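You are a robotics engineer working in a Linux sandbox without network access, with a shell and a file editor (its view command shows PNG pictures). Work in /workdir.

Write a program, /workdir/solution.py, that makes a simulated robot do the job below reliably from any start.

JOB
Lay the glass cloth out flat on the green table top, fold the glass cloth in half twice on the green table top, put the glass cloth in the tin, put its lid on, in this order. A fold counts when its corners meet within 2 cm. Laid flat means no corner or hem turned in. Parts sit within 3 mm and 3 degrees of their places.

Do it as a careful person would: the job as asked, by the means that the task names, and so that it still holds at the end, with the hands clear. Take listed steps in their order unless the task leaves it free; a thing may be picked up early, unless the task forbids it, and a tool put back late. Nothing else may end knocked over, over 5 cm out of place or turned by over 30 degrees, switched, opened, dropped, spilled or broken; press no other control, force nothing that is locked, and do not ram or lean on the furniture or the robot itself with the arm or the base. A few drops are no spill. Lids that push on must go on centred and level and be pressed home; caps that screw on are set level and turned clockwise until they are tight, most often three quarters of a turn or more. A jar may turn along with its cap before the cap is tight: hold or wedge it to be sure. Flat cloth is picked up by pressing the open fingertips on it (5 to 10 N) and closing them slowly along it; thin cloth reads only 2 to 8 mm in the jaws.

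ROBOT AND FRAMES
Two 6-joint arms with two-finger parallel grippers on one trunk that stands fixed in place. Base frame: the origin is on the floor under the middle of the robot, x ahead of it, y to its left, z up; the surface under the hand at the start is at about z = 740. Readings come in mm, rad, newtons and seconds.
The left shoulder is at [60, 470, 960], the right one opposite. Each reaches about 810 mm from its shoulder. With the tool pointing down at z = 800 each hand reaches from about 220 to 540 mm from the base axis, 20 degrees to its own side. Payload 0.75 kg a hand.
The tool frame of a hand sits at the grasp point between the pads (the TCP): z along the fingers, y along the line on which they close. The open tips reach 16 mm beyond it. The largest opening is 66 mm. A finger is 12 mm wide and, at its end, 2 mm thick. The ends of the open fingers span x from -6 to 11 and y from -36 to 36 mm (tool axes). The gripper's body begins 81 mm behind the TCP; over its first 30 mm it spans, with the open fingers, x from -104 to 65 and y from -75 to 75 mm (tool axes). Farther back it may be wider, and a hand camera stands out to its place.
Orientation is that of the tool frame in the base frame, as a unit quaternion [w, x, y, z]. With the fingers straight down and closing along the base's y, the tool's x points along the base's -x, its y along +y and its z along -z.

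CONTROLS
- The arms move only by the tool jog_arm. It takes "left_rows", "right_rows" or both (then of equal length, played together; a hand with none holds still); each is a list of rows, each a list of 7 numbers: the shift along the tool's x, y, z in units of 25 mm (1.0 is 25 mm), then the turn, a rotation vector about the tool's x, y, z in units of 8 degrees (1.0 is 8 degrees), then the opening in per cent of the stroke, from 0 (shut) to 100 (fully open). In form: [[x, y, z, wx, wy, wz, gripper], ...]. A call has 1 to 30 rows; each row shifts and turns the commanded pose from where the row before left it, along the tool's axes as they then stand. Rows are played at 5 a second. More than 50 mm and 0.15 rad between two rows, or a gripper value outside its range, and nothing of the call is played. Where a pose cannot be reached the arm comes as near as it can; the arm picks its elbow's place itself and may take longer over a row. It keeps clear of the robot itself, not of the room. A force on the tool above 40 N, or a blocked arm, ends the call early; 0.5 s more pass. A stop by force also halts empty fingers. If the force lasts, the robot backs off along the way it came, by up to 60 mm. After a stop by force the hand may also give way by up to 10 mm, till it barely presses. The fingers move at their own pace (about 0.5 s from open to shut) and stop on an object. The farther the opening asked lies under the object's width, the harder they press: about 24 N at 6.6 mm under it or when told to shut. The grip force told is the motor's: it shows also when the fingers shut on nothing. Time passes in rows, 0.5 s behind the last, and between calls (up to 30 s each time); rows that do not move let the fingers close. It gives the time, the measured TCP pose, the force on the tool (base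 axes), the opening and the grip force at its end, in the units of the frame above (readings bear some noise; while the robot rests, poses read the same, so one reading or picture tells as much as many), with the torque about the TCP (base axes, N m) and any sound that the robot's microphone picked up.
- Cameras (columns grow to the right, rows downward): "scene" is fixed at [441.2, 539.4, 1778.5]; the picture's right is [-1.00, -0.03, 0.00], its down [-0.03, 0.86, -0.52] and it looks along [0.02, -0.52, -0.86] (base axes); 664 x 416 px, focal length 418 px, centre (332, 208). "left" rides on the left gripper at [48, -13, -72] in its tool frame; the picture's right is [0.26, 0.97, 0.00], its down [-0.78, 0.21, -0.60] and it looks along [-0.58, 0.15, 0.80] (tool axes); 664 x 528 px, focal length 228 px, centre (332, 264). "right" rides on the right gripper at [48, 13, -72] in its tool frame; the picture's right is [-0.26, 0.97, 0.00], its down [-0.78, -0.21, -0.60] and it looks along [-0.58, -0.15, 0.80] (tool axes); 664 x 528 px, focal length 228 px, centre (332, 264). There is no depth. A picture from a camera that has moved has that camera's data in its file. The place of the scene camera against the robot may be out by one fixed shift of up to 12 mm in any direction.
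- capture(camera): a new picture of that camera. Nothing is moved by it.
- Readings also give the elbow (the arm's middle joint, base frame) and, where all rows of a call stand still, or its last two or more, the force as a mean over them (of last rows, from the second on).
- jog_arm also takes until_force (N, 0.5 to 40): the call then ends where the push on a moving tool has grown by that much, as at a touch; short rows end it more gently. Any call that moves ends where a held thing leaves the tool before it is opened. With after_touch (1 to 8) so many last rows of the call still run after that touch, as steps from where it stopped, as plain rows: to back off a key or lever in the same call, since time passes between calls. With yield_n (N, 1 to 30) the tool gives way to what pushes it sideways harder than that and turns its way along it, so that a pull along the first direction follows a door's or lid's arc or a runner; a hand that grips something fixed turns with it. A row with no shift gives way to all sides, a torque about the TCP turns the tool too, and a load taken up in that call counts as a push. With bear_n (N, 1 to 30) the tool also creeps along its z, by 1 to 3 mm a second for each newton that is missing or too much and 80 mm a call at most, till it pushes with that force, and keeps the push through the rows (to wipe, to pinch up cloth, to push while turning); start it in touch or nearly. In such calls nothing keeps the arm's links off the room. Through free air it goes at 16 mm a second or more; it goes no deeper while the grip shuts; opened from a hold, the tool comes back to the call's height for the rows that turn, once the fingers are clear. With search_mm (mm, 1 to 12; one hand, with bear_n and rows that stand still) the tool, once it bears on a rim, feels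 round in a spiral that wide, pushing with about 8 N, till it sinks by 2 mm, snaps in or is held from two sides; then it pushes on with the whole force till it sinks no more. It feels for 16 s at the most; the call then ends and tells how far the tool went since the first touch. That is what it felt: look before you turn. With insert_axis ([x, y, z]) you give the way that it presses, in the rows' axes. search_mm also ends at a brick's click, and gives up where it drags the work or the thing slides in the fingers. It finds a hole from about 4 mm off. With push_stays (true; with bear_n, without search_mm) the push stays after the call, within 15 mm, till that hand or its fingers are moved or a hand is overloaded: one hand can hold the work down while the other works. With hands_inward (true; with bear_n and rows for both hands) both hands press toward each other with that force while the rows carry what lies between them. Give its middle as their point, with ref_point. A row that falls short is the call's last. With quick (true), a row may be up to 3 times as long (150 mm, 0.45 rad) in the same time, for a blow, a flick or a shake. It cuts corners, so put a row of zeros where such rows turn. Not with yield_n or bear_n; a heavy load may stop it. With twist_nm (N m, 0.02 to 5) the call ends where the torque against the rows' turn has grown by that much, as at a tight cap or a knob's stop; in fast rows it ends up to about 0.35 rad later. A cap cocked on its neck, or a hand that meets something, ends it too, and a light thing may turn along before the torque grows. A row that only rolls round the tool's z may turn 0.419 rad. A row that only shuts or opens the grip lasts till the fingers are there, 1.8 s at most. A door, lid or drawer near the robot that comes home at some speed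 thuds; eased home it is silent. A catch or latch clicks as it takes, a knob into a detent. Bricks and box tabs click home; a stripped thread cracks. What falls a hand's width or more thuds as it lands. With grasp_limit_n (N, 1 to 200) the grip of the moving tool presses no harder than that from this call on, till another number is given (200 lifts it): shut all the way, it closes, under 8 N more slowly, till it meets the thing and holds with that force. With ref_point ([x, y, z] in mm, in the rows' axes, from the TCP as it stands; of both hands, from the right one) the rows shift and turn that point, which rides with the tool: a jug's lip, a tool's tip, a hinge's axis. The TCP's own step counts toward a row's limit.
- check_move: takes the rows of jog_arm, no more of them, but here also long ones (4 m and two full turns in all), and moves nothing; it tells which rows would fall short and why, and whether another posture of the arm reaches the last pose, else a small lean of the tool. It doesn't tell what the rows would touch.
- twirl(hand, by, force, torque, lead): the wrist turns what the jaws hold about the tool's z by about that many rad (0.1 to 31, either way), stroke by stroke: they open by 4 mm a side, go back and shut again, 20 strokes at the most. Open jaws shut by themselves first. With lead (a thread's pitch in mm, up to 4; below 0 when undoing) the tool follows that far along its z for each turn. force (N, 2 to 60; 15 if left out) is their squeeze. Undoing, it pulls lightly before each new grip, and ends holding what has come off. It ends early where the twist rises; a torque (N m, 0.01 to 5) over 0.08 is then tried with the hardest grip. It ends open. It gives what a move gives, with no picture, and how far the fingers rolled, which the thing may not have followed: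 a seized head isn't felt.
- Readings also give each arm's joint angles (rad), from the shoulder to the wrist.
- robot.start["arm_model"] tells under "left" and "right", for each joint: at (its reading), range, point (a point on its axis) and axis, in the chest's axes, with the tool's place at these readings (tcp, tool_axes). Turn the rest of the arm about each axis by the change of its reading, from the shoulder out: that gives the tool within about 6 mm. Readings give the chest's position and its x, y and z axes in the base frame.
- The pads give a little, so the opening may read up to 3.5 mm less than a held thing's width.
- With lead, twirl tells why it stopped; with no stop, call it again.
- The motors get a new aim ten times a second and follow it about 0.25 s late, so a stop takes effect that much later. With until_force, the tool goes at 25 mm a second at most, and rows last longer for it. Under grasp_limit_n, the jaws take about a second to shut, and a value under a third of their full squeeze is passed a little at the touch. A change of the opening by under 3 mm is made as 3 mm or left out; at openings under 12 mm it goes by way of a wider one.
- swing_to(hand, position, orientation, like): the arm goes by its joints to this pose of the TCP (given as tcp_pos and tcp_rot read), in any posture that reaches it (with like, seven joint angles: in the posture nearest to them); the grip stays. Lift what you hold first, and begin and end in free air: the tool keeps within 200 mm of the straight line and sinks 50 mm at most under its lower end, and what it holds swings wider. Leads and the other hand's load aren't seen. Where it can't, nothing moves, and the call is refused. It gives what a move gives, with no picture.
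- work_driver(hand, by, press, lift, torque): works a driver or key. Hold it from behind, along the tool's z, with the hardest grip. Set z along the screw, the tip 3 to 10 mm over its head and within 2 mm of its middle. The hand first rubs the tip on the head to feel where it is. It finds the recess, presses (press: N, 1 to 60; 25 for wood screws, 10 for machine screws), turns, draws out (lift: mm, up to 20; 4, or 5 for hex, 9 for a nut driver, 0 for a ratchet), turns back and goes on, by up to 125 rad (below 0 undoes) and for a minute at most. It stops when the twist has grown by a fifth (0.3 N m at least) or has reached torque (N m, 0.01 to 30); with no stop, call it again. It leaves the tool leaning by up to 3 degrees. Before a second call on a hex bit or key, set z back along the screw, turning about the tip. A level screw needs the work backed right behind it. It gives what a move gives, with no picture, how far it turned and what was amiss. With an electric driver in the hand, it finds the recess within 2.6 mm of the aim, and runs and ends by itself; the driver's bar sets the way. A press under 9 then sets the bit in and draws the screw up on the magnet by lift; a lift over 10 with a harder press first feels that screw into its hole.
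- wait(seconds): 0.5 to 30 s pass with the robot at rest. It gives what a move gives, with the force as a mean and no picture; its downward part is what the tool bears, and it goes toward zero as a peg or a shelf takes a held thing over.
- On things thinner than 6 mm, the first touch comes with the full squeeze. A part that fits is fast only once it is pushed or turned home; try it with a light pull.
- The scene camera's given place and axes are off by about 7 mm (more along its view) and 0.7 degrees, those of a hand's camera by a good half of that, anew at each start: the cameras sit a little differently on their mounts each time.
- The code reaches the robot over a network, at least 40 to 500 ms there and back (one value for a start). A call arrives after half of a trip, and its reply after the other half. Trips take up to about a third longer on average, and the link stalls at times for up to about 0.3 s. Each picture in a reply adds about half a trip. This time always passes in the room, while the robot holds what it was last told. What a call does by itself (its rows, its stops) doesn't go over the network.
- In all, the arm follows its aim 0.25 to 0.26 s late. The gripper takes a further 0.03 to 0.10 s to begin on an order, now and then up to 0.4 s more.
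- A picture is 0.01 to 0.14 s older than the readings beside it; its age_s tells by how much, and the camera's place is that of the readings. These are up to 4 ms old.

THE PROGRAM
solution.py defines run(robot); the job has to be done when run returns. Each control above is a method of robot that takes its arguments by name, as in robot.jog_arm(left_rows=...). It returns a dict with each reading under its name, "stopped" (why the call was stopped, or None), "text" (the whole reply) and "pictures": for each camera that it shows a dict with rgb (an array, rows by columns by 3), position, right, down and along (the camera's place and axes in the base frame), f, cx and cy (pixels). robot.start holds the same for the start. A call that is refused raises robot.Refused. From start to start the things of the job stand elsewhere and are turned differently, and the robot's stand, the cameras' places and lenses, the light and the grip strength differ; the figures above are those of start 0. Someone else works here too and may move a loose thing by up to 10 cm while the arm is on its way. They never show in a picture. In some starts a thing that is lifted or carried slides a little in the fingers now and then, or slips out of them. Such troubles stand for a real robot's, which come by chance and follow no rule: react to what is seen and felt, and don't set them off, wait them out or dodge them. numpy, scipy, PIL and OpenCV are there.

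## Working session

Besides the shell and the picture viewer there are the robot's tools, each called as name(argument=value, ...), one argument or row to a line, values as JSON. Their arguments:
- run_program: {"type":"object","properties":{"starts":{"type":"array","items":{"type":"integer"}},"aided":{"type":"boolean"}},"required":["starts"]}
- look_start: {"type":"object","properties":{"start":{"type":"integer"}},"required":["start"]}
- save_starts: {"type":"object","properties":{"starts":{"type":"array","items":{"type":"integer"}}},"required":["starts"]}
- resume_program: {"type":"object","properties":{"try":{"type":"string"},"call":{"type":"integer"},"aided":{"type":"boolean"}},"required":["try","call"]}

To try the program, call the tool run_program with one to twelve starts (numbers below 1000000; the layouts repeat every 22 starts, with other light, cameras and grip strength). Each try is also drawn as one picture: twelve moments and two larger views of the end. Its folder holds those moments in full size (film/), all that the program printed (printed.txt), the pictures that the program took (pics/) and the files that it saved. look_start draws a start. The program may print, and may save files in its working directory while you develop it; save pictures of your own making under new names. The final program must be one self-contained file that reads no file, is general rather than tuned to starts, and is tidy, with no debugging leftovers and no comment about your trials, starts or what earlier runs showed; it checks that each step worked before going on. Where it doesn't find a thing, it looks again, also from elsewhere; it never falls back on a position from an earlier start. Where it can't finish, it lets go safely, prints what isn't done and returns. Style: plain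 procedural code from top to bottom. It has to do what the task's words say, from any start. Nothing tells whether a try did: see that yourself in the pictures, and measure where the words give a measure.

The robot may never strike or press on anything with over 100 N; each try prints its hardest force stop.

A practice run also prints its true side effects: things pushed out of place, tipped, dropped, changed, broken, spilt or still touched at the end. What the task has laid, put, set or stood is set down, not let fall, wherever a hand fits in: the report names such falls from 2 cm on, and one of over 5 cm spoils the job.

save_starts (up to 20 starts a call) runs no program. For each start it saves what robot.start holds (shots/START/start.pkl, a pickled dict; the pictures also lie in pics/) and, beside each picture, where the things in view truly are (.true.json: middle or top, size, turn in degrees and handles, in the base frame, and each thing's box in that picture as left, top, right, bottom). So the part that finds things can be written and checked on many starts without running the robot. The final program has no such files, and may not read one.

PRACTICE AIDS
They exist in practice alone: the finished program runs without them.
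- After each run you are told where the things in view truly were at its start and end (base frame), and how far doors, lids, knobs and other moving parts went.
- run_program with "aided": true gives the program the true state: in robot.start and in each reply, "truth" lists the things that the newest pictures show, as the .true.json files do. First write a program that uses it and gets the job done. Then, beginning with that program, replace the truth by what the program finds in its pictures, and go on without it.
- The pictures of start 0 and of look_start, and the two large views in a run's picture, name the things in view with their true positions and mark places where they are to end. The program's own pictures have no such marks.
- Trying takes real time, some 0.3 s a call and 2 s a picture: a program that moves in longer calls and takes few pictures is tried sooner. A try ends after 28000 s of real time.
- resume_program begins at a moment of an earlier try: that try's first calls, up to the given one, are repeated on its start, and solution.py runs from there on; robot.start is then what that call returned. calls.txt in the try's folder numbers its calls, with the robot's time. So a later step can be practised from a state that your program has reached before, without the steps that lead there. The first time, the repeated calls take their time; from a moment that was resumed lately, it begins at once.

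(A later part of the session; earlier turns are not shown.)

```bash
cd /workdir; sed -n 300,324p dev/parts/p5.py; cat dev/parts/p6.py
```

```text
    shares = np.linspace(0, 1, 7)
    tips = np.array([at(pivot + share ** 1.5 * shift + about_z(share * turn)[:2, :2] @ (start - pivot), floor)
                     for share in shares])
    for askew in range(-60, 61, 20):
        headings = azimuth(hand, tips[3]) + askew + (shares - 0.5) * turn
        tilts = [least_tilt(hand, tip, heading, margin=8) for tip, heading in zip(tips, headings)]
        if None not in tilts:
            yield tips, tool_axes(headings, tilts), max(tilts) + 0.1 * abs(askew)


def plan_slide(starts, *motion):
    """The cheapest ways by hand in which the hands slide the cloth without touching each other, or None."""
    pairings = product(*(ways_to_slide(hand, start, *motion) for hand, start in starts.items()))
    for ways in sorted(pairings, key=lambda ways: sum(cost for *_, cost in ways)):
        poses = {hand: list(zip(tips, axes)) for hand, (tips, axes, _) in zip(starts, ways)}
        balls = [[arm_balls(hand, *pose) for pose in poses[hand]] for hand in poses]
        if len(balls) == 1 or min(map(gap_between, *balls)) > 28:
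            return poses
    return None


def slide(choices, pivot, shift, floor=TABLE):
    """Press the open fingertips on the cloth, then turn it about pivot and shift it on the floor.

    Of the choices (places by hand, turn) the first that the hands can follow is taken. Returns whether there is one.


# ---------------------------------------------------------------- folding

FAR_END = 434.0
GRIP_DEPTH = 28.0


def middle_spots(view, corners):
    """The spots at which the hands take the cloth on the line that halves it.

    That line runs beside a stripe, on the side toward the end whose hem is red.
    """
    near_left, near_right, far_right, far_left = (corner["place"] for corner in corners)
    left, right = (near_left + far_left) / 2, (near_right + far_right) / 2
    along = unit(far_left + far_right - near_left - near_right)
    across = bearing(along) + 90
    ends = [(near_right + 0.25 * (near_left - near_right), 1), (far_right + 0.25 * (far_left - far_right), -1)]
    near, far = (redness(view, end + way * np.arange(-2.0, 16.0)[:, None] * along, across).sum() for end, way in ends)
    note("ends", near, far)  #D
    stripe = along if near > far else -along
    return {"left": spot_at(left, across + 180, [across + 180], "sheet", care=5.0, stripe=stripe),
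            "right": spot_at(right, across, [across], "sheet", care=5.0, stripe=stripe)}


def holding(centre, turn, span, z):
    """Tips for both hands holding a line of cloth, turned from crosswise by turn, z over the table."""
    return {hand: at(np.add(centre, SIDE[hand] * span / 2 * direction(turn + 90)), TABLE + z) for hand in HANDS}


def held_line():
    """The middle between the hands, how far their line is turned from crosswise, and its length."""
    left, right = (aim_of(hand)[0][:2] for hand in HANDS)
    return (left + right) / 2, bearing(left - right) - 90, hands_apart()


def fold_in_half(spots):
    """Lift the cloth by its middle line until its halves hang together, and drag it out over the table's edge.

    That wipes open what is turned under. Returns whether the cloth was pinched.
    """
    if not take(spots):
        return False
    middle, lie, span = held_line()
    true_cloth("taken", True); note("grips", [grip_width(hand) for hand in HANDS], span)  #D
    edge, y = state["top"][0, 0], state["middle"]
    hanging = [holding(middle, lie, span, z) for z in (40, 120, 210)]
    hanging += [holding([edge + x, y], 0, span, z) for x, z in ((60, 210), (-36, 210), (-36, 120), (55, 112))]
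    dragged = [holding([edge + x, y], 0, span, z) for x, z in ((135, 72), (195, 34), (230, 15), (245, 11))]
    if carry(hanging, 120, upright=False) and carry(dragged, 120, upright=False, lean=-30):
        let_go(HANDS, opening=STROKE)
    else:
        set_down()
    return True


def turn_strip(view):
    """Turn the strip, pressing on both its halves, until it points at the robot.

    Returns where its centre goes, or None if the hands can't do it.
    """
    goal = np.array([458.0, max(0.0, beside_tin() + 130) + 0.3 * min(state["middle"], 0)])
    choices = []
    for reach in (100, 80):
        for spine in (-90, 90) if state["middle"] <= 0 else (90, -90):
            turn = wrapped(spine - state["spine"])
            far = "left" if turn < 0 else "right"
            outward = direction(-turn)
            if abs(turn) < 120:
                choices.append(({far: view["centre"] + reach * outward, OTHER[far]: view["centre"] - 125 * outward}, turn))
    return goal if slide(choices, view["centre"], goal - view["centre"]) else None


def end_spots(corners):
    """The spots at which the hands take the strip's near end; the fingers close along the strip.

    It is noted which hand gets the corner at which the layers lie free of each other.
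    """
    near, far = (corners[0], corners[3]), (corners[1], corners[2])
    if near[0]["place"][0] > far[0]["place"][0]:
        near, far = far, near
    along = bearing(far[0]["place"] - near[0]["place"])
    joined, free = (corner_spot(corner, along, kind, care=5.0) for corner, kind in zip(near, ("joined", "free")))
    state["free"] = "left" if free["place"][1] > joined["place"][1] else "right"
    return {hand: free if hand == state["free"] else joined for hand in HANDS}


def holds_both_layers():
    """Whether the hands hold the strip's end, and the one at the free corner two layers of it."""
    free = state["free"]
    return holds_cloth(OTHER[free]) and grip_width(free) > 1.6 * PLY and not jammed(free, 2)


def lies_bare(hand, spot):
    """Whether the table shows where the corner of a spot lay, so that no layer was left behind."""
    shot = snap(hand)
    points = spot["place"] + np.mgrid[4:23:2, 6:31:2].reshape(2, -1).T @ spot["edges"]
    pixels = project(shot, np.c_[points, np.full(len(points), TABLE)])
    white, green = (map_coordinates(shot[key].astype(float), pixels.T[::-1], order=0).mean() for key in ("white", "green"))
    note("bare?", hand, white, green)  #D
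    return white < 0.2 * green


def brush_open(hem, outward):
    """Brush a pinched hem open, which is to lie at these places by hand: outward is 1 or -1 (toward the robot).

    One finger of each hand holds the cloth down; the other skims over the hem and then presses it flat.
    """
    run = bearing(hem["left"] - hem["right"])
    way = outward * at(direction(run - 90), 0)
    places = {hand: place[:2] - 48 * way[:2] for hand, place in hem.items()}
    paths, _ = plan_carry([{hand: at(place, TABLE + z) for hand, place in places.items()} for z in (70, 24)],
                          upright=False, lean=5 * outward)
    follow({hand: [(tip, axes, 12) for tip, axes, _ in path] for hand, path in paths.items()}, speed=100, rest=3)
    press(places, TABLE + 4)
    ends("pressed")  #D
    level = cv2.Rodrigues(np.radians(6.5) * np.cross(UP, way))[0]
    for hand in HANDS:
        (tip, axes), place = aim_of(hand), pose_of(hand)[0][:2]
        depth = depth_inside(table_view([snap(hand)], place, 80, 0.7, TABLE + 4), place, -way[:2])
        stroke = np.clip((depth or 48) - 15, 25, STROKE - 13)
        note("stroke", hand, depth)  #D
        paths[hand] = [(tip + share * stroke * (way / 2 + 0.04 * UP), None, 12 + share * stroke)
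                       for share in np.linspace(0.2, 1, 5)] + [(None, level @ axes, None)]
    follow(paths, rest=3)
    ends("brushed")  #D
    draw_up(HANDS)


def lift_end(spots):
    """Pinch the strip's end and lift it. Unless both layers come up, it is put back. Returns whether they do."""
    if not take(spots):
        return False
    middle, lie, span = held_line()
    ends("taken", spots)  #D
    if holds_both_layers():
        carry([holding(middle + 35 * direction(lie), lie, span, 60)], 80, upright=False)
        ends("lifted")  #D
        if holds_both_layers() and lies_bare(state["free"], spots[state["free"]]):
            return True
        carry([holding(middle - 8 * direction(lie), lie, span, 20)], 80, upright=False)
    let_go(HANDS, TABLE + 5, 34)
    brush_open(holding(middle - GRIP_DEPTH * direction(lie), lie, span - 6, 0), -1)
    ends("back")  #D
    return False


def far_corner(y):
    """The free corner of the strip's far end and the strip's bearing there, or None."""
    view = table_view([snap(hand) for hand in HANDS], [FAR_END + 85, y], 170, 1.0, TABLE + 4)
    draw("lower", view)  #D
    if view["outline"] is None:
        return None
    outline = view["outline"]
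    left, right = (np.argmax(outline @ direction(45 * SIDE[hand])) for hand in HANDS)
    end = np.roll(outline, -right, axis=0)[:(left - right) % len(outline) + 1]
    if not 110 < len(end) < 260:
        return None
    lie = bearing(end[-45:-15].mean(axis=0) - end[15:45].mean(axis=0)) - 90
    note("lower", end[-1], end[0], lie, len(end))  #D
    return end[-1 if state["free"] == "left" else 0], lie


def short_of(corner, lie, span, short, z, inset=15):
    """Tips that hold the strip's end short of the far end, which has this free corner, and z over the table."""
    middle = corner - SIDE[state["free"]] * (inset + span / 2) * direction(lie + 90)
    return holding(middle - short * direction(lie), lie, span, z)


def fold_again():
    """Draw the strip's lifted end toward the robot, then roll it over onto the other end.

    The fingers lean after it, so that they do not crease it. Returns whether the ends were laid on each other.
    """
    ((_, y), _, span), free = held_line(), state["free"]
    carry([holding([x, y], -3 * SIDE[free], span, z) for x, z in ((280, 130), (215, 185))], 100, upright=False)
    carry([holding([FAR_END - 150, y], 0, span, 160)], 100, upright=False, lean=-10)
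    station = holding([FAR_END - 85, y], 0, span, 112)
    for _ in range(2):
        carry([station], 100, upright=False, lean=-25)
        move({hand: (None, None, None) for hand in HANDS}, rest=1)
        ends("out")  #D
        end = holds_both_layers() and far_corner(held_line()[0][1])
        if not end:
            set_down()
            return False
        last, station = station, short_of(*end, span, 85, 112)
        if distance(station[free], last[free]) < 18:
            break
    carry([short_of(*end, span, GRIP_DEPTH + short, z) for short, z in ((20, 72), (4, 35))], 70, upright=False, lean=-30)
    move({hand: (None, None, None) for hand in HANDS}, rest=1)
    goals = short_of(*end, span, GRIP_DEPTH, 15)
    trail = (aim_of(free)[0] - pose_of(free)[0]) * [1, 1, 0]
    move({hand: (goals[hand] + trail, None, None) for hand in HANDS}, speed=50, rest=1)
    ends("laid"); note("AIM", trail, [pose_of(hand)[0] - goals[hand] for hand in HANDS])  #D
    held = holds_both_layers()
    move({hand: (aim_of(hand)[0] + 7 * UP, None, 28) for hand in HANDS}, rest=3)
    carry([short_of(*end, span, 0, 70)], 80, upright=False, lean=-25)
    ends("up")  #D
    brush_open(short_of(*end, span - 4, 0, 0, inset=17), 1)
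    ends("done")  #D
    return held


def corners_meet(view, corners):
    """Whether the top layer's stripes run straight up to the free corner of cloth that is folded twice."""
    beside, corner, behind = (corners[k]["place"] for k in ((2, 3, 0) if state["free"] == "left" else (3, 2, 1)))
    edges = unit(behind - corner), unit(beside - corner)
    stripes = [first_stripe(view, corner, *ways) for ways in (edges, edges[::-1])]
    note("stripes", stripes)  #D
    return all(-10 < start < 15 and regularity > 0.5 for start, regularity in stripes)


def folded_corners(view):
    """The corners of the folded cloth, beginning with those of its spine, or None if its layers are astray.

    It is a rectangle of the right size only if its layers lie on each other.
    """
    if state["folds"] == 1:
        _, (length, width), angle = cv2.minAreaRect(view["outline"].astype(np.float32))
        state["spine"] += wrapped(angle + 90 * (length > width) - state["spine"], 180)
    corners = rectangle(view, state["spine"] + 180)
    note("folded?", corners and [np.array([c[k] for c in corners]) for k in ("side", "missing", "bend")])  #D
    if not corners or not all(-32 < corner["side"] - side < 21 and corner["missing"] < 18
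                              for corner, side in zip(corners, (CLOTH / state["folds"], CLOTH / 2) * 2)):
        return None
    state["spine"] = bearing(corners[2]["place"] - corners[3]["place"]) - 90
    return corners if state["folds"] == 1 or corners_meet(view, corners) else None
```

```bash
cd /workdir; cat dev/parts/p7.py dev/parts/p9.py
```

```text
# ---------------------------------------------------------------- into the tin

TIN_FLOOR = 744.0


def runway():
    """The bearing in which the tin's left wall faces, and where before it the folded cloth is to wait."""
    facing = 90 + wrapped(state["tin"][2], 90)
    return facing, state["tin"][:2] + (TIN_HALF + 72 + CLOTH / 4) * direction(facing)


def spine_spot(corners, aside):
    """A spot on the folded cloth's spine, that far aside from its middle; the fingers close across it."""
    near_left, near_right = (corner["place"] for corner in corners[:2])
    inward = bearing(near_left - near_right) - 90
    place = (near_left + near_right) / 2 + aside * unit(near_left - near_right)
    return dict(spot_at(place, inward, [inward], "pad", care=3.0), heading=inward + 90, aside=aside)


def draw_into_tin(spot):
    """Draw the folded cloth by its spine over the tin's wall, so that its layers stay on each other.

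    Returns whether all its layers were pinched.
    """
    park(["left"])
    pairs("PADBEFORE")  #D
    if not take({"right": spot}):
        return False
    pairs("PADTAKEN"); note("grips", grip_width("right")); snap("right")  #D
    if grip_width("right") < 3 * PLY:
        let_go(["right"], TABLE + 3)
        return False
    facing = runway()[0]
    middle = state["tin"][:2] - spot["aside"] * direction(facing - 90)
    end = CLOTH / 4 - 0.55 * (spot["margin"] + spot["opening"])
    stations = [{"right": at(middle + ahead * direction(facing), z)} for ahead, z in (
        (TIN_HALF + 78, TABLE + 38), (TIN_HALF + 30, TIN_RIM + 32), (TIN_HALF - 20, TIN_RIM + 30),
        (30, TIN_RIM + 8), (-25, TIN_FLOOR + 28), (10 - end, TIN_FLOOR + 16), (-end, TIN_FLOOR + 12))]
    carry(stations, 90, upright=False)
    pairs("INTIN"); note("grips", grip_width("right"))  #D
    let_go(["right"], TIN_FLOOR + 6, 30)
    return True


def lies_in_tin():
    """Look into the tin and draw in what hangs over its rim. Returns whether the cloth is in it."""
    for _ in range(4):
        measure_tin(state["tin"])
        tin = state["tin"]
        view = table_view([snap("right")], tin, 230, 1.0, TIN_RIM)
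        draw("tin", view); pairs("TIN")  #D
        if view["outline"] is None or square_distance(view["centre"], tin) > TIN_HALF:
            return False
        off_centre = square_distance(view["outline"], tin)
        note("in tin", off_centre.max(), view["area"] / CLOTH ** 2)  #D
        if off_centre.max() < TIN_HALF - 2:
            return True
        outward = unit(view["outline"][off_centre > TIN_HALF - 3].mean(axis=0) - tin[:2])
        pull = min(off_centre.max() - TIN_HALF + 30, 70)
        slide(either_hand(tin[:2] + pull / 2 * outward), tin[:2], -pull * outward, TIN_FLOOR)
    raise Unfinished("the cloth hangs over the tin's rim")


# ---------------------------------------------------------------- putting the lid on

SEATED = 41.0


def seen_from_above(kind, near, lift=0.0, tin=None):
    """The place (x, y, yaw) and lift of the tin or lid as the right hand's camera alone has them, or None.

    A tin (place, lift) under the lid may show beside it.
    """
    shot = snap("right")
    edge = blue_blobs(shot)[1]
    edge = edge[square_distance(on_plane(shot, edge, lift + (TIN_RIM if kind == "tin" else LID_PLATE)), near) < 135]
    true_thing("tin"); true_thing("tin lid")  #D
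    if len(edge) < 100:
        return None
    off_tin = hull_distance(project(shot, solid("tin", *tin)), edge) if tin else np.inf

    def misfits(values):
        off = hull_distance(project(shot, solid(kind, values, values[3])), edge)
        return np.r_[np.minimum(off, off_tin), (values[3] - lift) / 2]

    fit = least_squares(misfits, np.r_[near, lift], loss="soft_l1", f_scale=0.5)
    note("above", kind, fit.x, np.percentile(np.abs(fit.fun), [50, 75, 90]), len(edge))  #D
    return (fit.x[:3], fit.x[3]) if np.percentile(np.abs(fit.fun), 75) < 1.5 else None


def meeting_place():
    """Where the lid lies within reach of both hands."""
    return np.array([345.0, max(0.0, beside_tin() + LID_HALF + 22), 0.0])


def put_lid_back():
    """Take the lid that the right hand holds off the tin and set it down on the table."""
    high = KNOB_TOP + SEATED + 22
    follow({"right": [(at(aim_of("right")[0], high), None, None), (at(meeting_place(), high), None, None),
                      (at(meeting_place(), KNOB_TOP - 16), None, None)]}, speed=100)
    let_go_of_knob()


def let_go_of_knob():
    set_grip(["right"], 50)
    move({"right": (aim_of("right")[0] + 80 * UP, None, STROKE)}, speed=150)


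def hand_lid_over():
    """Put the lid on the table where the right hand gets at it. Returns its place."""
    for _ in range(5):
        park(HANDS)
        lid = locate("lid")
        if distance(lid[:2], state["tin"][:2]) < 190:
            take_knob("right", state["tin"], SEATED + 5, meeting_place())
            put_lid_back()
        elif distance(lid[:2], meeting_place()[:2]) > 40 and lid[1] > meeting_place()[1] - 40:
            shift_lid("left", lid, [meeting_place()])
        else:
            return lid
    raise Unfinished("the lid cannot be brought to the tin")


def set_lid_on(lid, goal):
    """Carry the lid low to the tin and set it down on it at goal. Returns whether it got there."""
    lid = take_knob("right", lid)
    lid = (seen_from_above("lid", lid) or [lid])[0]
    start, turn = pose_of("right")[0], about_z(wrapped(goal[2] - lid[2], 90))
    tip, axes = at(goal, SEATED) + turn @ (start - at(lid, 0)), turn @ aim_of("right")[1]
    gap = square_distance(solid("lid", lid)[:, :2], goal).min() - TIN_HALF - 35
    beside = start + max(gap, 0) * at(unit(goal[:2] - lid[:2]), 0)
    follow({"right": [(start + 30 * UP, None, None), (beside + 30 * UP, None, None)]}, speed=150)
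    if holds_knob("right"):
        follow({"right": [(at(beside, tip[2] + 40), None, None), (tip + 40 * UP, axes, None)]}, speed=150)
        come_down("right", tip + 16 * UP, axes, tolerance=1.5)
        move({"right": (aim_of("right")[0] - 11 * UP, None, None)}, speed=40, rest=2)
        note("lowered", pose_of("right")[0] - tip, upward_force("right"))  #D
    arrived = holds_knob("right")
    let_go_of_knob()
    return arrived


def nudge_lid(lid, shift):
    """Shift the lid on the tin by closing the fingers round where its knob should be."""
    heading = azimuth("right", lid) + wrapped(bearing(shift) + 90 - azimuth("right", lid), 180)
    axes, z = tool_axes(heading), KNOB_TOP + SEATED - 13
    travel({"right": (at(lid, z + 75), axes, STROKE)})
    come_down("right", at(lid, z), axes, tolerance=6.0)
    lid = (seen_from_above("lid", lid, SEATED) or [lid])[0]
    come_down("right", at(lid[:2] + shift, z), axes, tolerance=1.0)
    set_grip(["right"], KNOB_WIDTH + 14)
    set_grip(["right"], KNOB_WIDTH - 2)
    seen_from_above("lid", lid, SEATED); note("nudged", lid, shift, pose_of("right")[0], grip_width("right"))  #D
    let_go_of_knob()


def put_lid_on():
    """Put the lid on the tin and nudge it until it has sunk in where the tin stands.

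    Both are measured from one and the same pose. A lid that lies level but far off
    is hooked over the tin's wall; it is set on anew, with an allowance for the miss.
    """
    def look(kind, *where):
        follow({"right": [(lookout + [0, 20, -40], about_z(6) @ axes, STROKE), (lookout, axes, None)]}, rest=2)
        return seen_from_above(kind, *where) or (None, None)

    allowance = np.zeros(3)
    for _ in range(5):
        lid = hand_lid_over()
        measure_tin(state["tin"])
        lookout, axes = at(state["tin"], TIN_RIM + 190), tool_axes(heading_of(knob_axes("right", lid)))
        tin, rim = look("tin", state["tin"])
        if tin is None or not set_lid_on(lid, tin + allowance):
            continue
        for nudges in range(6):
            lid, lift = look("lid", tin, rim + SEATED, (tin, rim))
            note("LID", lid is not None and (lid - tin, lift - rim))  #D
            if lid is None:
                break
            off, sunk = distance(lid[:2], tin[:2]), lift < rim + SEATED + 1.8
            if sunk and off < 2.0 and abs(lid[2] - tin[2]) < 2:
                return
            if nudges == 0 and off < 14:
                allowance += 0.7 * (tin - lid)
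            if off > (5.5 if sunk else 12) or abs(lid[2] - tin[2]) > 2:
                break
            nudge_lid(lid, max(off, 0 if sunk else 2.5) * unit(tin[:2] - lid[:2]))
    raise Unfinished("the lid does not sit square on the tin")


# ---------------------------------------------------------------- the job

STEPS = ("laying the cloth flat", "folding it twice", "putting it in the tin", "putting the lid on")
ROUNDS, TRIES = 24, 5


def begin(robot):
    start = robot.start
    state.clear()
    state.update({"robot": robot, "readings": start, "sightings": [], "table colour": {}, "adrift": set(),
                  "pinched": {}, "failed": [], "misses": 0, "hung": 0, "pulls": 0, "lays": 0, "done": 0,
                  "folds": 0, "spine": 0.0, "free": "left",
                  "offsets": {camera: np.zeros(6) for camera in ("scene",) + HANDS},
                  "mount": {hand: np.zeros(3) for hand in HANDS},
                  "mounts seen": {hand: [] for hand in HANDS}})
    state["shoulder"] = {hand: np.add(start["chest position"], start["arm_model"][hand]["point"][1])
                         for hand in HANDS}
    state["aim"] = {hand: read_pose(hand) for hand in HANDS}
    state["opening"] = {hand: 100.0 for hand in HANDS}
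    for hand in HANDS:
        prepare(hand, start["pictures"][hand])


def lay_fold_and_stow():
    """Look at the cloth and do what comes next for it, until it lies folded in the tin."""
    generator = np.random.default_rng(0)
    centre, spreads, leeway, tries = None, 0, 0, 0
    for _ in range(ROUNDS):
        view = survey(centre)
        note("ROUND", state["folds"], spreads, "area", view["area"] / CLOTH ** 2); draw("round", view); pairs("NOW"); dump_state("r%d" % _); out_of_time()  #D
        folded = state["folds"] and tries < TRIES and folded_corners(view)
        flat = lies_flat(view, leeway) and middle_spots(view, rectangle(view, 0))
        centre, tries = view["centre"], tries + 1
        if folded and state["folds"] == 2:
            state["done"] = 2
            measure_tin(state["tin"])
            facing, centre = runway()
            turn = wrapped(facing + 180 - state["spine"])
            if distance(view["centre"], centre) > 30 or abs(turn) > 12:
                slide(either_hand(view["centre"], turn), view["centre"], centre - view["centre"])
            elif draw_into_tin(spine_spot(folded, (0, 0, 0, 25, -25, 0)[tries])) and lies_in_tin():
                return
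        elif folded:
            spots = end_spots(folded)
            if abs(wrapped(state["spine"] - 90, 180)) > 20 or not plan_pinch(spots):
                centre = turn_strip(view)
            elif lift_end(spots):
                tries = 0 if fold_again() else TRIES
                centre = np.array([FAR_END - CLOTH / 4, centre[1]])
                state.update(folds=2, spine=180.0)
        elif flat and plan_pinch(flat):
            state["done"] = 1
            if fold_in_half(flat):
                centre, tries = np.array([state["top"][0, 0] + 160, state["middle"]]), 0
                state.update(folds=1, spine=0.0)
        else:
            leeway = min(leeway + 4 * lies_flat(view, 12), 10)
            centre = spread(view, lambda: generator.normal(0, 0.7 * spreads))
            spreads, tries, state["done"] = min(spreads + 1, 6), TRIES, 0
    raise Unfinished("the cloth does not come to lie as it should")


def let_go_safely():
    """Lower what the hands still hold until it rests, and open them."""
    for hand in HANDS:
        if state["opening"][hand] == 0:
            rest = KNOB_TOP - 22 if holds_knob(hand) else TABLE + 10
            move({hand: (at(aim_of(hand)[0], rest), None, None)}, speed=100, until_force=20)
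            set_grip([hand], STROKE)
            move({hand: (aim_of(hand)[0] + 80 * UP, None, None)})


def run(robot):
    begin(robot)
    try:
        make_room()
        lay_fold_and_stow()
        state["done"] = 3
        put_lid_on()
    except (Unfinished, robot.Refused) as trouble:
        print("Not done: %s (%s)." % (", ".join(STEPS[state["done"]:]), trouble))
        note("UNFINISHED", trouble)  #D
        let_go_safely()
    park(HANDS)
    pairs("FINAL"); true_thing("tin"); true_thing("tin lid")  #D
```

```bash
cd /workdir; cat dev/parts/p4.py dev/dbg.py dev/x27.py dev/t9.py
```

```text
# ---------------------------------------------------------------- the lid

def locate(kind):
    """The rough place of the tin or lid: from the scene camera, else from the hands."""
    found = find(snap("scene"), kind)
    if not found:
        park(HANDS)
        found = find(snap("scene"), kind)
    for hand in HANDS:
        for y in (350, 150, -50):
            if not found:
                park([OTHER[hand]])
                travel({hand: viewpoint(hand, np.array([450.0, SIDE[hand] * y, TABLE]), 480)})
                found = find(snap(hand), kind)
    if not found:
        raise Unfinished("the %s is nowhere to be seen" % kind)
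    return found[0]


def sight(kind, place, cameras):
    """Measure a thing with several cameras at once and calibrate them against it.

    Returns its place, or None if the first camera does not see it.
    """
    views = []
    for camera in cameras:
        shot = snap(camera)
        found = find(shot, kind, place)
        if found:
            views.append((shot, found[1]))
            place = found[0] if camera == cameras[0] else place
        elif camera == cameras[0]:
            return None
    state["sightings"].append({"kind": kind, "place": place, "views": views})
    calibrate()
    true_thing("tin" if kind == "tin" else "tin lid")  #D
    return state["sightings"][-1]["place"]


def measure_lid(hand, place):
    """Look at the lid from above with one hand and from the side with the other."""
    for _ in range(3):
        target = at(place, LID_PLATE)
        travel({hand: viewpoint(hand, target, 400),
                OTHER[hand]: viewpoint(OTHER[hand], target, 560, low=39)})
        seen = sight("lid", place, (hand, OTHER[hand], "scene"))
        if seen is not None:
            return seen
        place = locate("lid")
    raise Unfinished("the lid cannot be measured")


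def measure_tin(place):
    for _ in range(3):
        travel({"right": viewpoint("right", at(place, TIN_RIM), 380)})
        seen = sight("tin", place, ("right",))
        if seen is not None and np.linalg.norm(seen[:2] - place[:2]) < 45:
            state["tin"] = seen
            return
        place = locate("tin") if seen is None else seen
    raise Unfinished("the tin cannot be measured")


def holds_knob(hand):
    return abs(grip_width(hand) - KNOB_WIDTH) < 4.5


def knob_axes(hand, place):
    """The tool axes with which a hand takes the knob of a lid at that place."""
    heading = azimuth(hand, place)
    tilt = least_tilt(hand, at(place, KNOB_TOP), heading, margin=12)
    if tilt is None:
        raise Unfinished("the lid is out of reach")
    return tool_axes(heading, tilt)


def find_knob(shot, near, lift):
    """Where the knob stands, a hole in the blue of a lid raised by lift, or None."""
    blobs, nesting = cv2.findContours(shot["blue"].astype(np.uint8), cv2.RETR_CCOMP, cv2.CHAIN_APPROX_NONE)
    for blob, (*_, parent) in zip(blobs, nesting[0] if blobs else ()):
        rim = on_plane(shot, blob[:, 0] + 0.5, (LID_PLATE + KNOB_TOP) / 2 + lift + 2)
        middle, size, _ = cv2.minAreaRect(rim.astype(np.float32))
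        if parent >= 0 and 20 < min(size) < 33 and max(size) < 55 and distance(middle, near[:2]) < 90:
            return np.array(middle)
    return None


def take_knob(hand, place, lift=0.0, goal=None):
    """Grip the lid, which lies lift over the table, by its knob, in the posture for a goal. Returns where it lay."""
    for _ in range(5):
        axes, top = knob_axes(hand, place if goal is None else goal), KNOB_TOP + lift
        travel({hand: (at(place, top + 75), axes, STROKE)})
        shot = snap(hand)
        found, knob = find(shot, "lid", place, lift), find_knob(shot, place, lift)
        true_thing("tin lid"); note("knob at", knob)  #D
        if not found and knob is None:
            place = locate("lid")
            continue
        seen = found[0] if found else place
        if knob is not None and distance(knob, seen[:2]) > 8:
            seen = np.r_[knob, seen[2]]
        place, moved = seen, distance(seen[:2], place[:2])
        if moved > 25:
            continue
        tip = at(place, top - 7) + 8 * axes[:, 2]
        come_down(hand, tip, axes, tolerance=2.5)
        set_grip([hand], 0)
        if holds_knob(hand):
            return place
        set_grip([hand], STROKE)
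        move({hand: (tip + 90 * UP, axes, STROKE)})
    raise Unfinished("the lid's knob cannot be gripped")


def lid_carried_to(hand, place, goals):
    """The hand's pose that puts the gripped lid on the first goal (x, y, yaw) within reach."""
    tip, axes = pose_of(hand)
    axes = aim_of(hand)[1]
    for goal in goals:
        turns = wrapped(goal[2] - place[2], 90) + np.array([0, -90, 90])
        wanted = azimuth(hand, goal) - bearing(-axes[:, 0])
        for turn in sorted(turns, key=lambda t: abs(wrapped(t - wanted))):
            end = at(goal, 0) + about_z(turn) @ (tip - at(place, 0)), about_z(turn) @ axes
            if within_reach(hand, *end) and within_reach(hand, end[0] + 30 * UP, end[1]):
                return end
    raise Unfinished("there is no place for the lid within reach")


def shift_lid(hand, place, goals):
    """Move the lid over the table to one of the goals, low enough not to fall."""
    for _ in range(4):
        place = take_knob(hand, place)
        tip, axes = lid_carried_to(hand, place, goals)
        follow({hand: [(aim_of(hand)[0] + 28 * UP, None, None), (tip + 24 * UP, axes, None)]}, speed=150)
        carried = holds_knob(hand)
        if carried:
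            move({hand: (tip - 7 * UP, axes, None)}, speed=60)
        set_grip([hand], STROKE)
        move({hand: (tip + 95 * UP, axes, STROKE)})
        found = find(snap(hand), "lid", at(tip, goals[0][2]))
        true_thing("tin lid")  #D
        place = found[0] if found else locate("lid")
        if np.linalg.norm(place[:2] - tip[:2]) < 25 and abs(wrapped(place[2] - goals[0][2], 90)) < 12:
            return place
    raise Unfinished("the lid cannot be moved")


def beside_tin():
    """The y at which the free part of the table begins."""
    return solid("tin", state["tin"])[:, 1].max()


def make_room():
    """Find the things, choose where the cloth is to lie and put the lid aside."""
    park(HANDS)
    lid, tin = locate("lid"), locate("tin")
    lid = measure_lid("left", lid)
    measure_tin(tin)
    state["top"] = find_table(snap("scene"))
    side = state["top"][1, 1] - LID_HALF - 6
    nearest = beside_tin() + CLOTH / 2 + 40
    state["middle"] = max(nearest, min(0.0, side - LID_HALF - CLOTH / 2 - 42))
    note("top", state["top"], "middle", state["middle"])  #D
    y = min(side, state["middle"] + CLOTH / 2 + LID_HALF + 130)
    if solid("lid", lid)[:, 1].min() < max(state["middle"], 50) + CLOTH / 2 + 60:
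        lid = shift_lid("left", lid, [np.array([x, y, 0.0]) for x in (590, 570, 550, 530, 490)])
    state["lid"] = lid

# ---- debugging only
import pickle as _pk, time as _tm, os as _os
_D={'caps':[],'t0':_tm.time(),'truth':{},'log':None}
def _fmt(x):
    if isinstance(x,np.ndarray): return '['+' '.join(_fmt(v) for v in x)+']'
    if isinstance(x,(float,np.floating)): return '%.1f'%x if abs(x)>=3 else '%.2f'%x
    if isinstance(x,(list,tuple)): return '('+' '.join(_fmt(v) for v in x)+')'
    if isinstance(x,dict): return ' '.join('%s=%s'%(k,_fmt(v)) for k,v in x.items())
    return str(x)
def note(*a):
    if _D['log'] is None: _D['log']=open(_os.environ.get('DLOG','log.txt'),'a')
    _D['log'].write('%5.1f '%state.get('readings',{}).get('time',0)+' '.join(_fmt(x) for x in a)+'\n'); _D['log'].flush()
def posture(R):
    h,r,t=Rotation.from_matrix(R@np.diag([-1.,1,-1])).as_euler('ZXY',degrees=True); return 'hd %.0f tl %.0f ro %.0f'%(h,-t,r)
def trace(hands):
    r=state['readings']; _D['calls']=_D.get('calls',0)+1
    for h in hands:
        p,R=pose_of(h); a=aim_of(h)[0]
        note('  .',h[0],p,'lag',p-a,posture(R),'F',np.array(r[h+'_force']),'g',r[h+'_grip_width'],'w%.0f'%(_tm.time()-_D['t0']))
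def record(camera,reply):
    for t in reply.get('truth') or []:
        if 'centre' in t: _D['truth'][t['name']]=t
    _D['caps'].append(dict(cam=camera,truth=reply.get('truth'),read={k:v for k,v in state['readings'].items() if k not in('pictures','text','truth','arm_model')},pic={k:v for k,v in reply['pictures'][camera].items() if k!='rgb'},
       cal=dict(offsets={k:v.copy() for k,v in state['offsets'].items()},mount=dict(state['mount']),tin=state.get('tin'),top=state.get('top'))))
    _pk.dump(_D['caps'],open('caps.pkl','wb'))
def true_cloth(tag,fresh=False):
    if fresh: record('scene',state['robot'].capture(camera='scene'))
    c=_D['truth'].get('glass cloth')
    if c: note('TRUE',tag,'open',c['lies_open'],'top',c['top_z'],np.array(c['own_corners']).astype(int).tolist())
    return c and np.array(c['own_corners'])
def true_thing(name):
    t=_D['truth'].get(name)
    if t: note('TRUE',name,t['centre'],t['yaw'],'tilt',t['tilt'])
def draw(tag,view,marks=(),lines=()):
    im=view['rgb'].copy(); im[~view['known']]//=2
    def px(p): return tuple(int(round(v)) for v in ((np.array(p[:2])-view['origin'])/view['cell']))
    if view.get('outline') is not None:
        for p in view['outline']: 
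            u=px(p)
            if 0<=u[1]<im.shape[0] and 0<=u[0]<im.shape[1]: im[u[1],u[0]]=(255,255,0)
    for m in marks: cv2.circle(im,px(m),3,(255,0,255),1)
    for a,b in lines: cv2.line(im,px(a),px(b),(0,0,255),1)
    c=_D['truth'].get('glass cloth')
    im=cv2.resize(im,(330,330),interpolation=cv2.INTER_AREA if im.shape[0]>330 else cv2.INTER_LINEAR); k=330/view['rgb'].shape[0]
    im=np.ascontiguousarray(im.transpose(1,0,2)[::-1,::-1])
    if c:
        for i,p in enumerate(c['own_corners']):
            u=px(p); u=(int(330-u[1]*k),int(330-u[0]*k)); cv2.drawMarker(im,u,(0,0,0),cv2.MARKER_CROSS,7); cv2.putText(im,str(i),(u[0]+3,u[1]-3),0,.4,(0,0,0))
    _D['n']=_D.get('n',0)+1
    cv2.imwrite('%s%03d_%s.png'%(_os.environ.get('DPRE','d'),_D['n'],tag),im[...,::-1])
def dump_state(tag):
    d={k:v for k,v in state.items() if k not in('robot','sightings','readings','pressed')}
    d['sightings']=[dict(s,views=[({k:v for k,v in sh.items() if k not in('rgb','smooth','green','blue','white','red')},e) for sh,e in s['views']]) for s in state['sightings']]
    _pk.dump(d,open('state_%s.pkl'%tag,'wb')); note('STATE',tag)
def start_no():
    return int(_os.getcwd().split('start')[-1].split('_')[0])
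def resume(robot,path):
    state.clear(); state.update(_pk.load(open(path,'rb'))); state.update(robot=robot,readings=robot.start,adrift=set(HANDS)); state['pinched']={}
    if not state.get('sightings'): state['sightings']=[]; globals()['calibrate']=lambda:None
    state['aim']={h:read_pose(h) for h in HANDS}
    state['opening']={h:(0. if grip_width(h)<14 else min(100.,grip_width(h)/.65)) for h in HANDS}
def variant(name):
    for k in range(999):
        try: _os.makedirs('/workdir/cnt/%s_%d'%(name,k)); note('VARIANT',k); return k
        except FileExistsError: pass
def closeup(tag,hand,place,half=70):
    draw(tag,table_view([snap(hand)],np.array(place[:2],float),half,0.5))
def pairs(tag):
    c=true_cloth(tag,True); d=sorted(round(float(np.linalg.norm(c[i]-c[j]))) for i in range(4) for j in range(i))
    note('PAIRS',tag,d[:2] if d[2]>100 and d[1]<100 else d)
_D['limit']=1e9
def out_of_time():
    if state['readings']['time']>_D['limit']: raise Unfinished('debug time limit')
def ends(tag,spots=None):
    hand=state["free"]; c=true_cloth(tag,True)
    if c is None: return
    if tag=='taken': _D['near']=list(np.argsort(distance(c[:,:2],spots[hand]['place']))[:2])
    near=_D['near']; far=[i for i in range(4) if i not in near]; tip=pose_of(hand)[0]; m=[1,SIDE[hand],1]
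    ref=at(c[far,:2].mean(axis=0),TABLE) if tag not in('taken','lifted') else tip
    f=lambda p:((p-ref)*m).round().astype(int).tolist()
    note('ENDS',tag,hand[0],'top',*[f(c[i]) for i in near],'low',*[f(c[i]) for i in far],'hp %.0f lp %.0f'%(distance(*c[near]),distance(*c[far])),'max %.0f xy %.0f'%(max(distance(a,b) for a in c for b in c),max(distance(a[:2],b[:2]) for a in c for b in c)),'tip',f(tip),'ref',ref.round().astype(int).tolist(),'g',[grip_width(h) for h in (hand,OTHER[hand])])
    if tag in("up","done","back"): snap(hand)
_run,_fc=run,folded_corners
def folded_corners(view):
    r=_fc(view); c=true_cloth('chk')
    d=sorted(float(np.linalg.norm((c[i]-c[j])[:2])) for i in range(4) for j in range(i))
    worst=d[1] if state['folds']==1 else d[5]; note('JUDGE',state['folds'],bool(r),worst)
    if state['folds']==2:
        for h in HANDS: pass
    if worst>(24 if state['folds']==1 else 22): return None
    if not r:
        r=rectangle(view,state['spine']+180)
        if r: state['spine']=bearing(r[0]['place']-r[1]['place'])+90
    return r
def run(robot):
    _D['limit']=430
    _run(robot)
import sys,os,time; sys.path.insert(0,'/workdir/dev')
import fake, sol as S, numpy as np
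from fake import *
op,ol,oc=S.pinch,S.let_go,S.carry
V=os.environ.get('V')
def pin(spots,axes):
    f.held=4.5; op(spots,axes); f.report('pinch')
def lg(h,*a,**k):
    f.report('end'); ol(h,*a,**k)
def ca(st,sp,**k):
    p,c=S.plan_carry(st,**k); r=oc(st,sp,**k)
    if V:
        for w in zip(*p.values()): print('      ',' | '.join(show(*x[:2]) for x in w))
    if c/len(st)>110 or f.bad or f.mingap<15: f.report('c %.0f'%(c/len(st)))
    return r
S.pinch,S.let_go,S.carry=pin,lg,ca; S.measure_tin=lambda *a:None; S.pairs=S.draw=S.dump_state=S.true_thing=S.closeup=S.ends=lambda *a:None
S.note=lambda *a:print(*a) if a[0] in('lay','slide','TRIAL') else None
S._fc=getattr(S,'_fc',S.folded_corners); S.to_middle_line=lambda *a:np.zeros(2); S.table_view=lambda *a:None; S.redness=lambda *a:np.zeros(3); S.lies_bare=lambda *a:True
def R(c,a,l,w):
    v=rect(-l/2,l/2,-w/2,w/2); v['outline']=v['outline']@S.about_z(a)[:2,:2].T+c; v['centre']=np.array(c); return v
def prep(y0):
    global f
    f=setup(y0); S.state.update(failed=[],hung=0,pulls=0,done=0,lays=0,misses=0,folds=0,spine=0.); S.state['pinched']={}; print('==',y0)
    S.find=lambda s,k,n=None,l=0:(n,); S.state['top'][0,0]=210
    S.true_cloth=lambda *a:np.array([[0,0,900],[0,0,900],[1,0,0],[1,0,0.]])
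    S.far_corners=lambda near:{h:near+[float(os.environ.get('DX',0)),S.SIDE[h]*87] for h in S.HANDS}
    S.state['lid']=np.array([590.,y0+370,0]); return f
if __name__=='__main__':
  for y0 in [int(a) for a in sys.argv[1:]] or (-135,-85,-35,65,165):
    prep(y0); m=S.state['middle']
    S.fold_in_half(S.middle_spots(None,S.rectangle(R([427,m],0,350,350),0))); S.park(S.HANDS)
    S.state.update(folds=1,spine=0.); v=R([368,m],0,175,350); print(bool(S._fc(v)),S.state['spine'])
    c=S.turn_strip(v); f.report('slid'); print(S.state['spine'],c)
    S.park(S.HANDS)
    sp=S.end_spots(S._fc(R(c,0,350,175))); print(S.lift_end(sp), S.fold_again()); f.report('done')
    for sp,dx in ((180.,-110),):
        S.park(S.HANDS); S.state.update(folds=2,spine=sp); v=R(c+[dx,0],0,175,175); p=S._fc(v); fa,ce=S.runway(); S.slide(S.either_hand(v['centre'],S.wrapped(fa+180-sp)),v['centre'],ce-v['centre']); f.report('padslid')
```

```bash
cd /workdir; for d in runs/048_start*; do echo "$d: $(grep -h ' ROUND ' $d/log.txt | awk '{printf "%d:%s/%s ", $1,$3,$6}')"; done; cat dev/fake.py | head -80
```

```text
runs/048_start0: 28:0/0.24 55:0/0.34 86:0/0.34 142:0/0.86 182:0/0.96 221:0/1.05 262:1/0.53 283:1/0.53 341:2/0.28 410:0/0.55 455:0/0.60 
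runs/048_start1: 29:0/0.23 63:0/0.36 112:0/1.01 157:0/1.04 201:1/0.53 224:1/0.53 276:1/0.27 323:1/0.18 344:1/0.18 409:0/0.33 456:0/0.72 
runs/048_start10: 30:0/0.25 72:0/0.44 123:0/1.02 170:0/1.04 219:1/0.52 243:1/0.53 310:2/0.24 383:0/0.54 432:0/0.87 
runs/048_start11: 47:0/0.21 102:0/0.25 162:0/1.04 208:1/0.53 234:1/0.53 312:2/0.32 374:0/0.49 425:0/0.64 462:0/0.62 
runs/048_start13: 27:0/0.23 55:0/0.28 105:0/1.03 152:0/1.06 219:1/0.53 240:1/0.51 299:2/0.27 356:0/0.51 397:0/0.48 457:0/0.60 
runs/048_start2: 32:0/0.30 68:0/0.45 126:0/0.94 173:0/1.04 227:0/1.04 278:0/1.05 334:0/1.06 389:1/0.53 443:0/1.05 
runs/048_start3: 27:0/0.24 57:0/0.35 104:0/1.01 143:0/1.04 219:1/0.55 260:0/1.05 302:1/0.53 319:1/0.50 375:2/0.26 393:2/0.27 
runs/048_start4: 40:0/0.29 80:0/0.45 137:0/0.67 188:0/0.87 244:0/1.01 302:0/1.06 351:1/0.54 378:1/0.54 462:2/0.28 
runs/048_start6: 45:0/0.21 81:0/0.41 132:0/1.00 171:0/1.05 218:0/1.04 255:1/0.53 276:1/0.52 337:2/0.26 387:0/0.45 431:0/0.51 
runs/048_start7: 17:0/0.26 68:0/0.48 146:0/0.96 206:0/1.05 246:1/0.53 270:1/0.52 339:2/0.27 395:0/0.48 444:0/0.63 
runs/048_start8: 27:0/0.21 60:0/0.29 111:0/1.03 156:0/1.05 192:1/0.53 214:1/0.53 271:2/0.28 324:0/0.30 358:0/0.35 391:0/0.39 433:0/0.57 
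runs/048_start9: 77:0/0.23 113:0/0.33 173:0/0.99 222:0/1.05 271:1/0.53 295:1/0.50 367:2/0.27 391:2/0.27 
import sys; sys.path.insert(0,'/workdir/dev')
from off import *
from scipy.spatial.transform import Rotation as Rot
class Fake:
    Refused=RuntimeError
    def __init__(s,verbose=True):
        s.pose={h:(P.parking(h)[0]-P.parking(h)[1]@P.TIP,P.parking(h)[1]) for h in P.HANDS}; s.g={h:66. for h in P.HANDS}; s.t=0; s.mingap=999; s.bad=0; s.held=2.5
    def read(s):
        r={'time':s.t,'stopped':None,'text':''}
        for h,(p,R) in s.pose.items():
            x,y,z,w=Rot.from_matrix(R).as_quat(); tip=p+R@P.TIP
            r.update({h+'_tcp_pos':list(p),h+'_tcp_rot':[w,x,y,z],h+'_grip_width':s.g[h],h+'_joint angles':[0]*7,h+'_force':[0,0,max(0,742-tip[2])*1.5]})
        return r
    def jog_arm(s,**k):
        n=max(len(v) for a,v in k.items() if a.endswith('_rows')); assert n<=30
        for i in range(n):
            for h in P.HANDS:
                if h+'_rows' in k:
                    r=np.array(k[h+'_rows'][i]); p,R=s.pose[h]
                    assert np.linalg.norm(r[:3])<=2 and np.linalg.norm(r[3:6])*8<=8.59
                    s.pose[h]=(p+R@r[:3]*25,R@Rot.from_rotvec(np.radians(r[3:6]*8)).as_matrix()); s.g[h]=max(s.held,r[6]*.66)
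                    p,R=s.pose[h]
                    if not P.within_reach(h,p+R@P.TIP,R,-8) or not P.clear_of_things(p+R@P.TIP+[3,0,8],R): s.bad+=1; s.where=(h,p+R@P.TIP,P.within_reach(h,p+R@P.TIP,R,-8))
            s.mingap=min(s.mingap,P.gap_between(*[P.arm_balls(h,p+R@P.TIP,R) for h,(p,R) in s.pose.items()]))
        s.t+=n*.2+.7
        return s.read()
    def swing_to(s,**k): return s.read()
    def report(s,tag):
        print('%-8s t %.0f gap %.0f bad %d'%(tag,s.t,s.mingap,s.bad),s.where if s.bad else '',' | '.join(show(*P.aim_of(h)) for h in P.HANDS)); s.mingap=999; s.bad=0
def show(p,R): return '(%.0f %.0f %.0f) '%tuple(p)+P.posture(R)
CONF={-35:0,65:46,-135:-88,-85:-42,165:146}
def setup(y0):
    reset(); f=Fake(); S=P.state
    S.update(robot=f,readings=f.read(),tin=np.array([410.,y0-345,0]),middle=CONF[y0],lid=np.array([450,min(y0+378,CONF[y0]+377),0.]),top=np.array([[220.,y0-490],[920,y0+490]]))
    S['aim']={h:P.read_pose(h) for h in P.HANDS}; S['opening']={h:100. for h in P.HANDS}
    P.PRESS_PICS=False; P.held_closeups=lambda *a:None; P.snap=lambda *a:None; P.edge_below=lambda h,c:c; P.true_cloth=lambda *a:None; P.spot_below=lambda h,c:c
    return f
def corner(x,y,inw,i=0): return dict(place=np.array([x,y],float),inward=inw,angles=np.array([95,92,90.]),index=i)
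def rect(x0,x1,y0,y1):
    o=np.vstack([np.linspace(a,b,int(np.linalg.norm(np.subtract(a,b))),endpoint=False) for a,b in(((x0,y0),(x1,y0)),((x1,y0),(x1,y1)),((x1,y1),(x0,y1)),((x0,y1),(x0,y0)))])
    return dict(outline=o,seen=np.ones(len(o),bool),centre=o.mean(0),area=(x1-x0)*(y1-y0))
```

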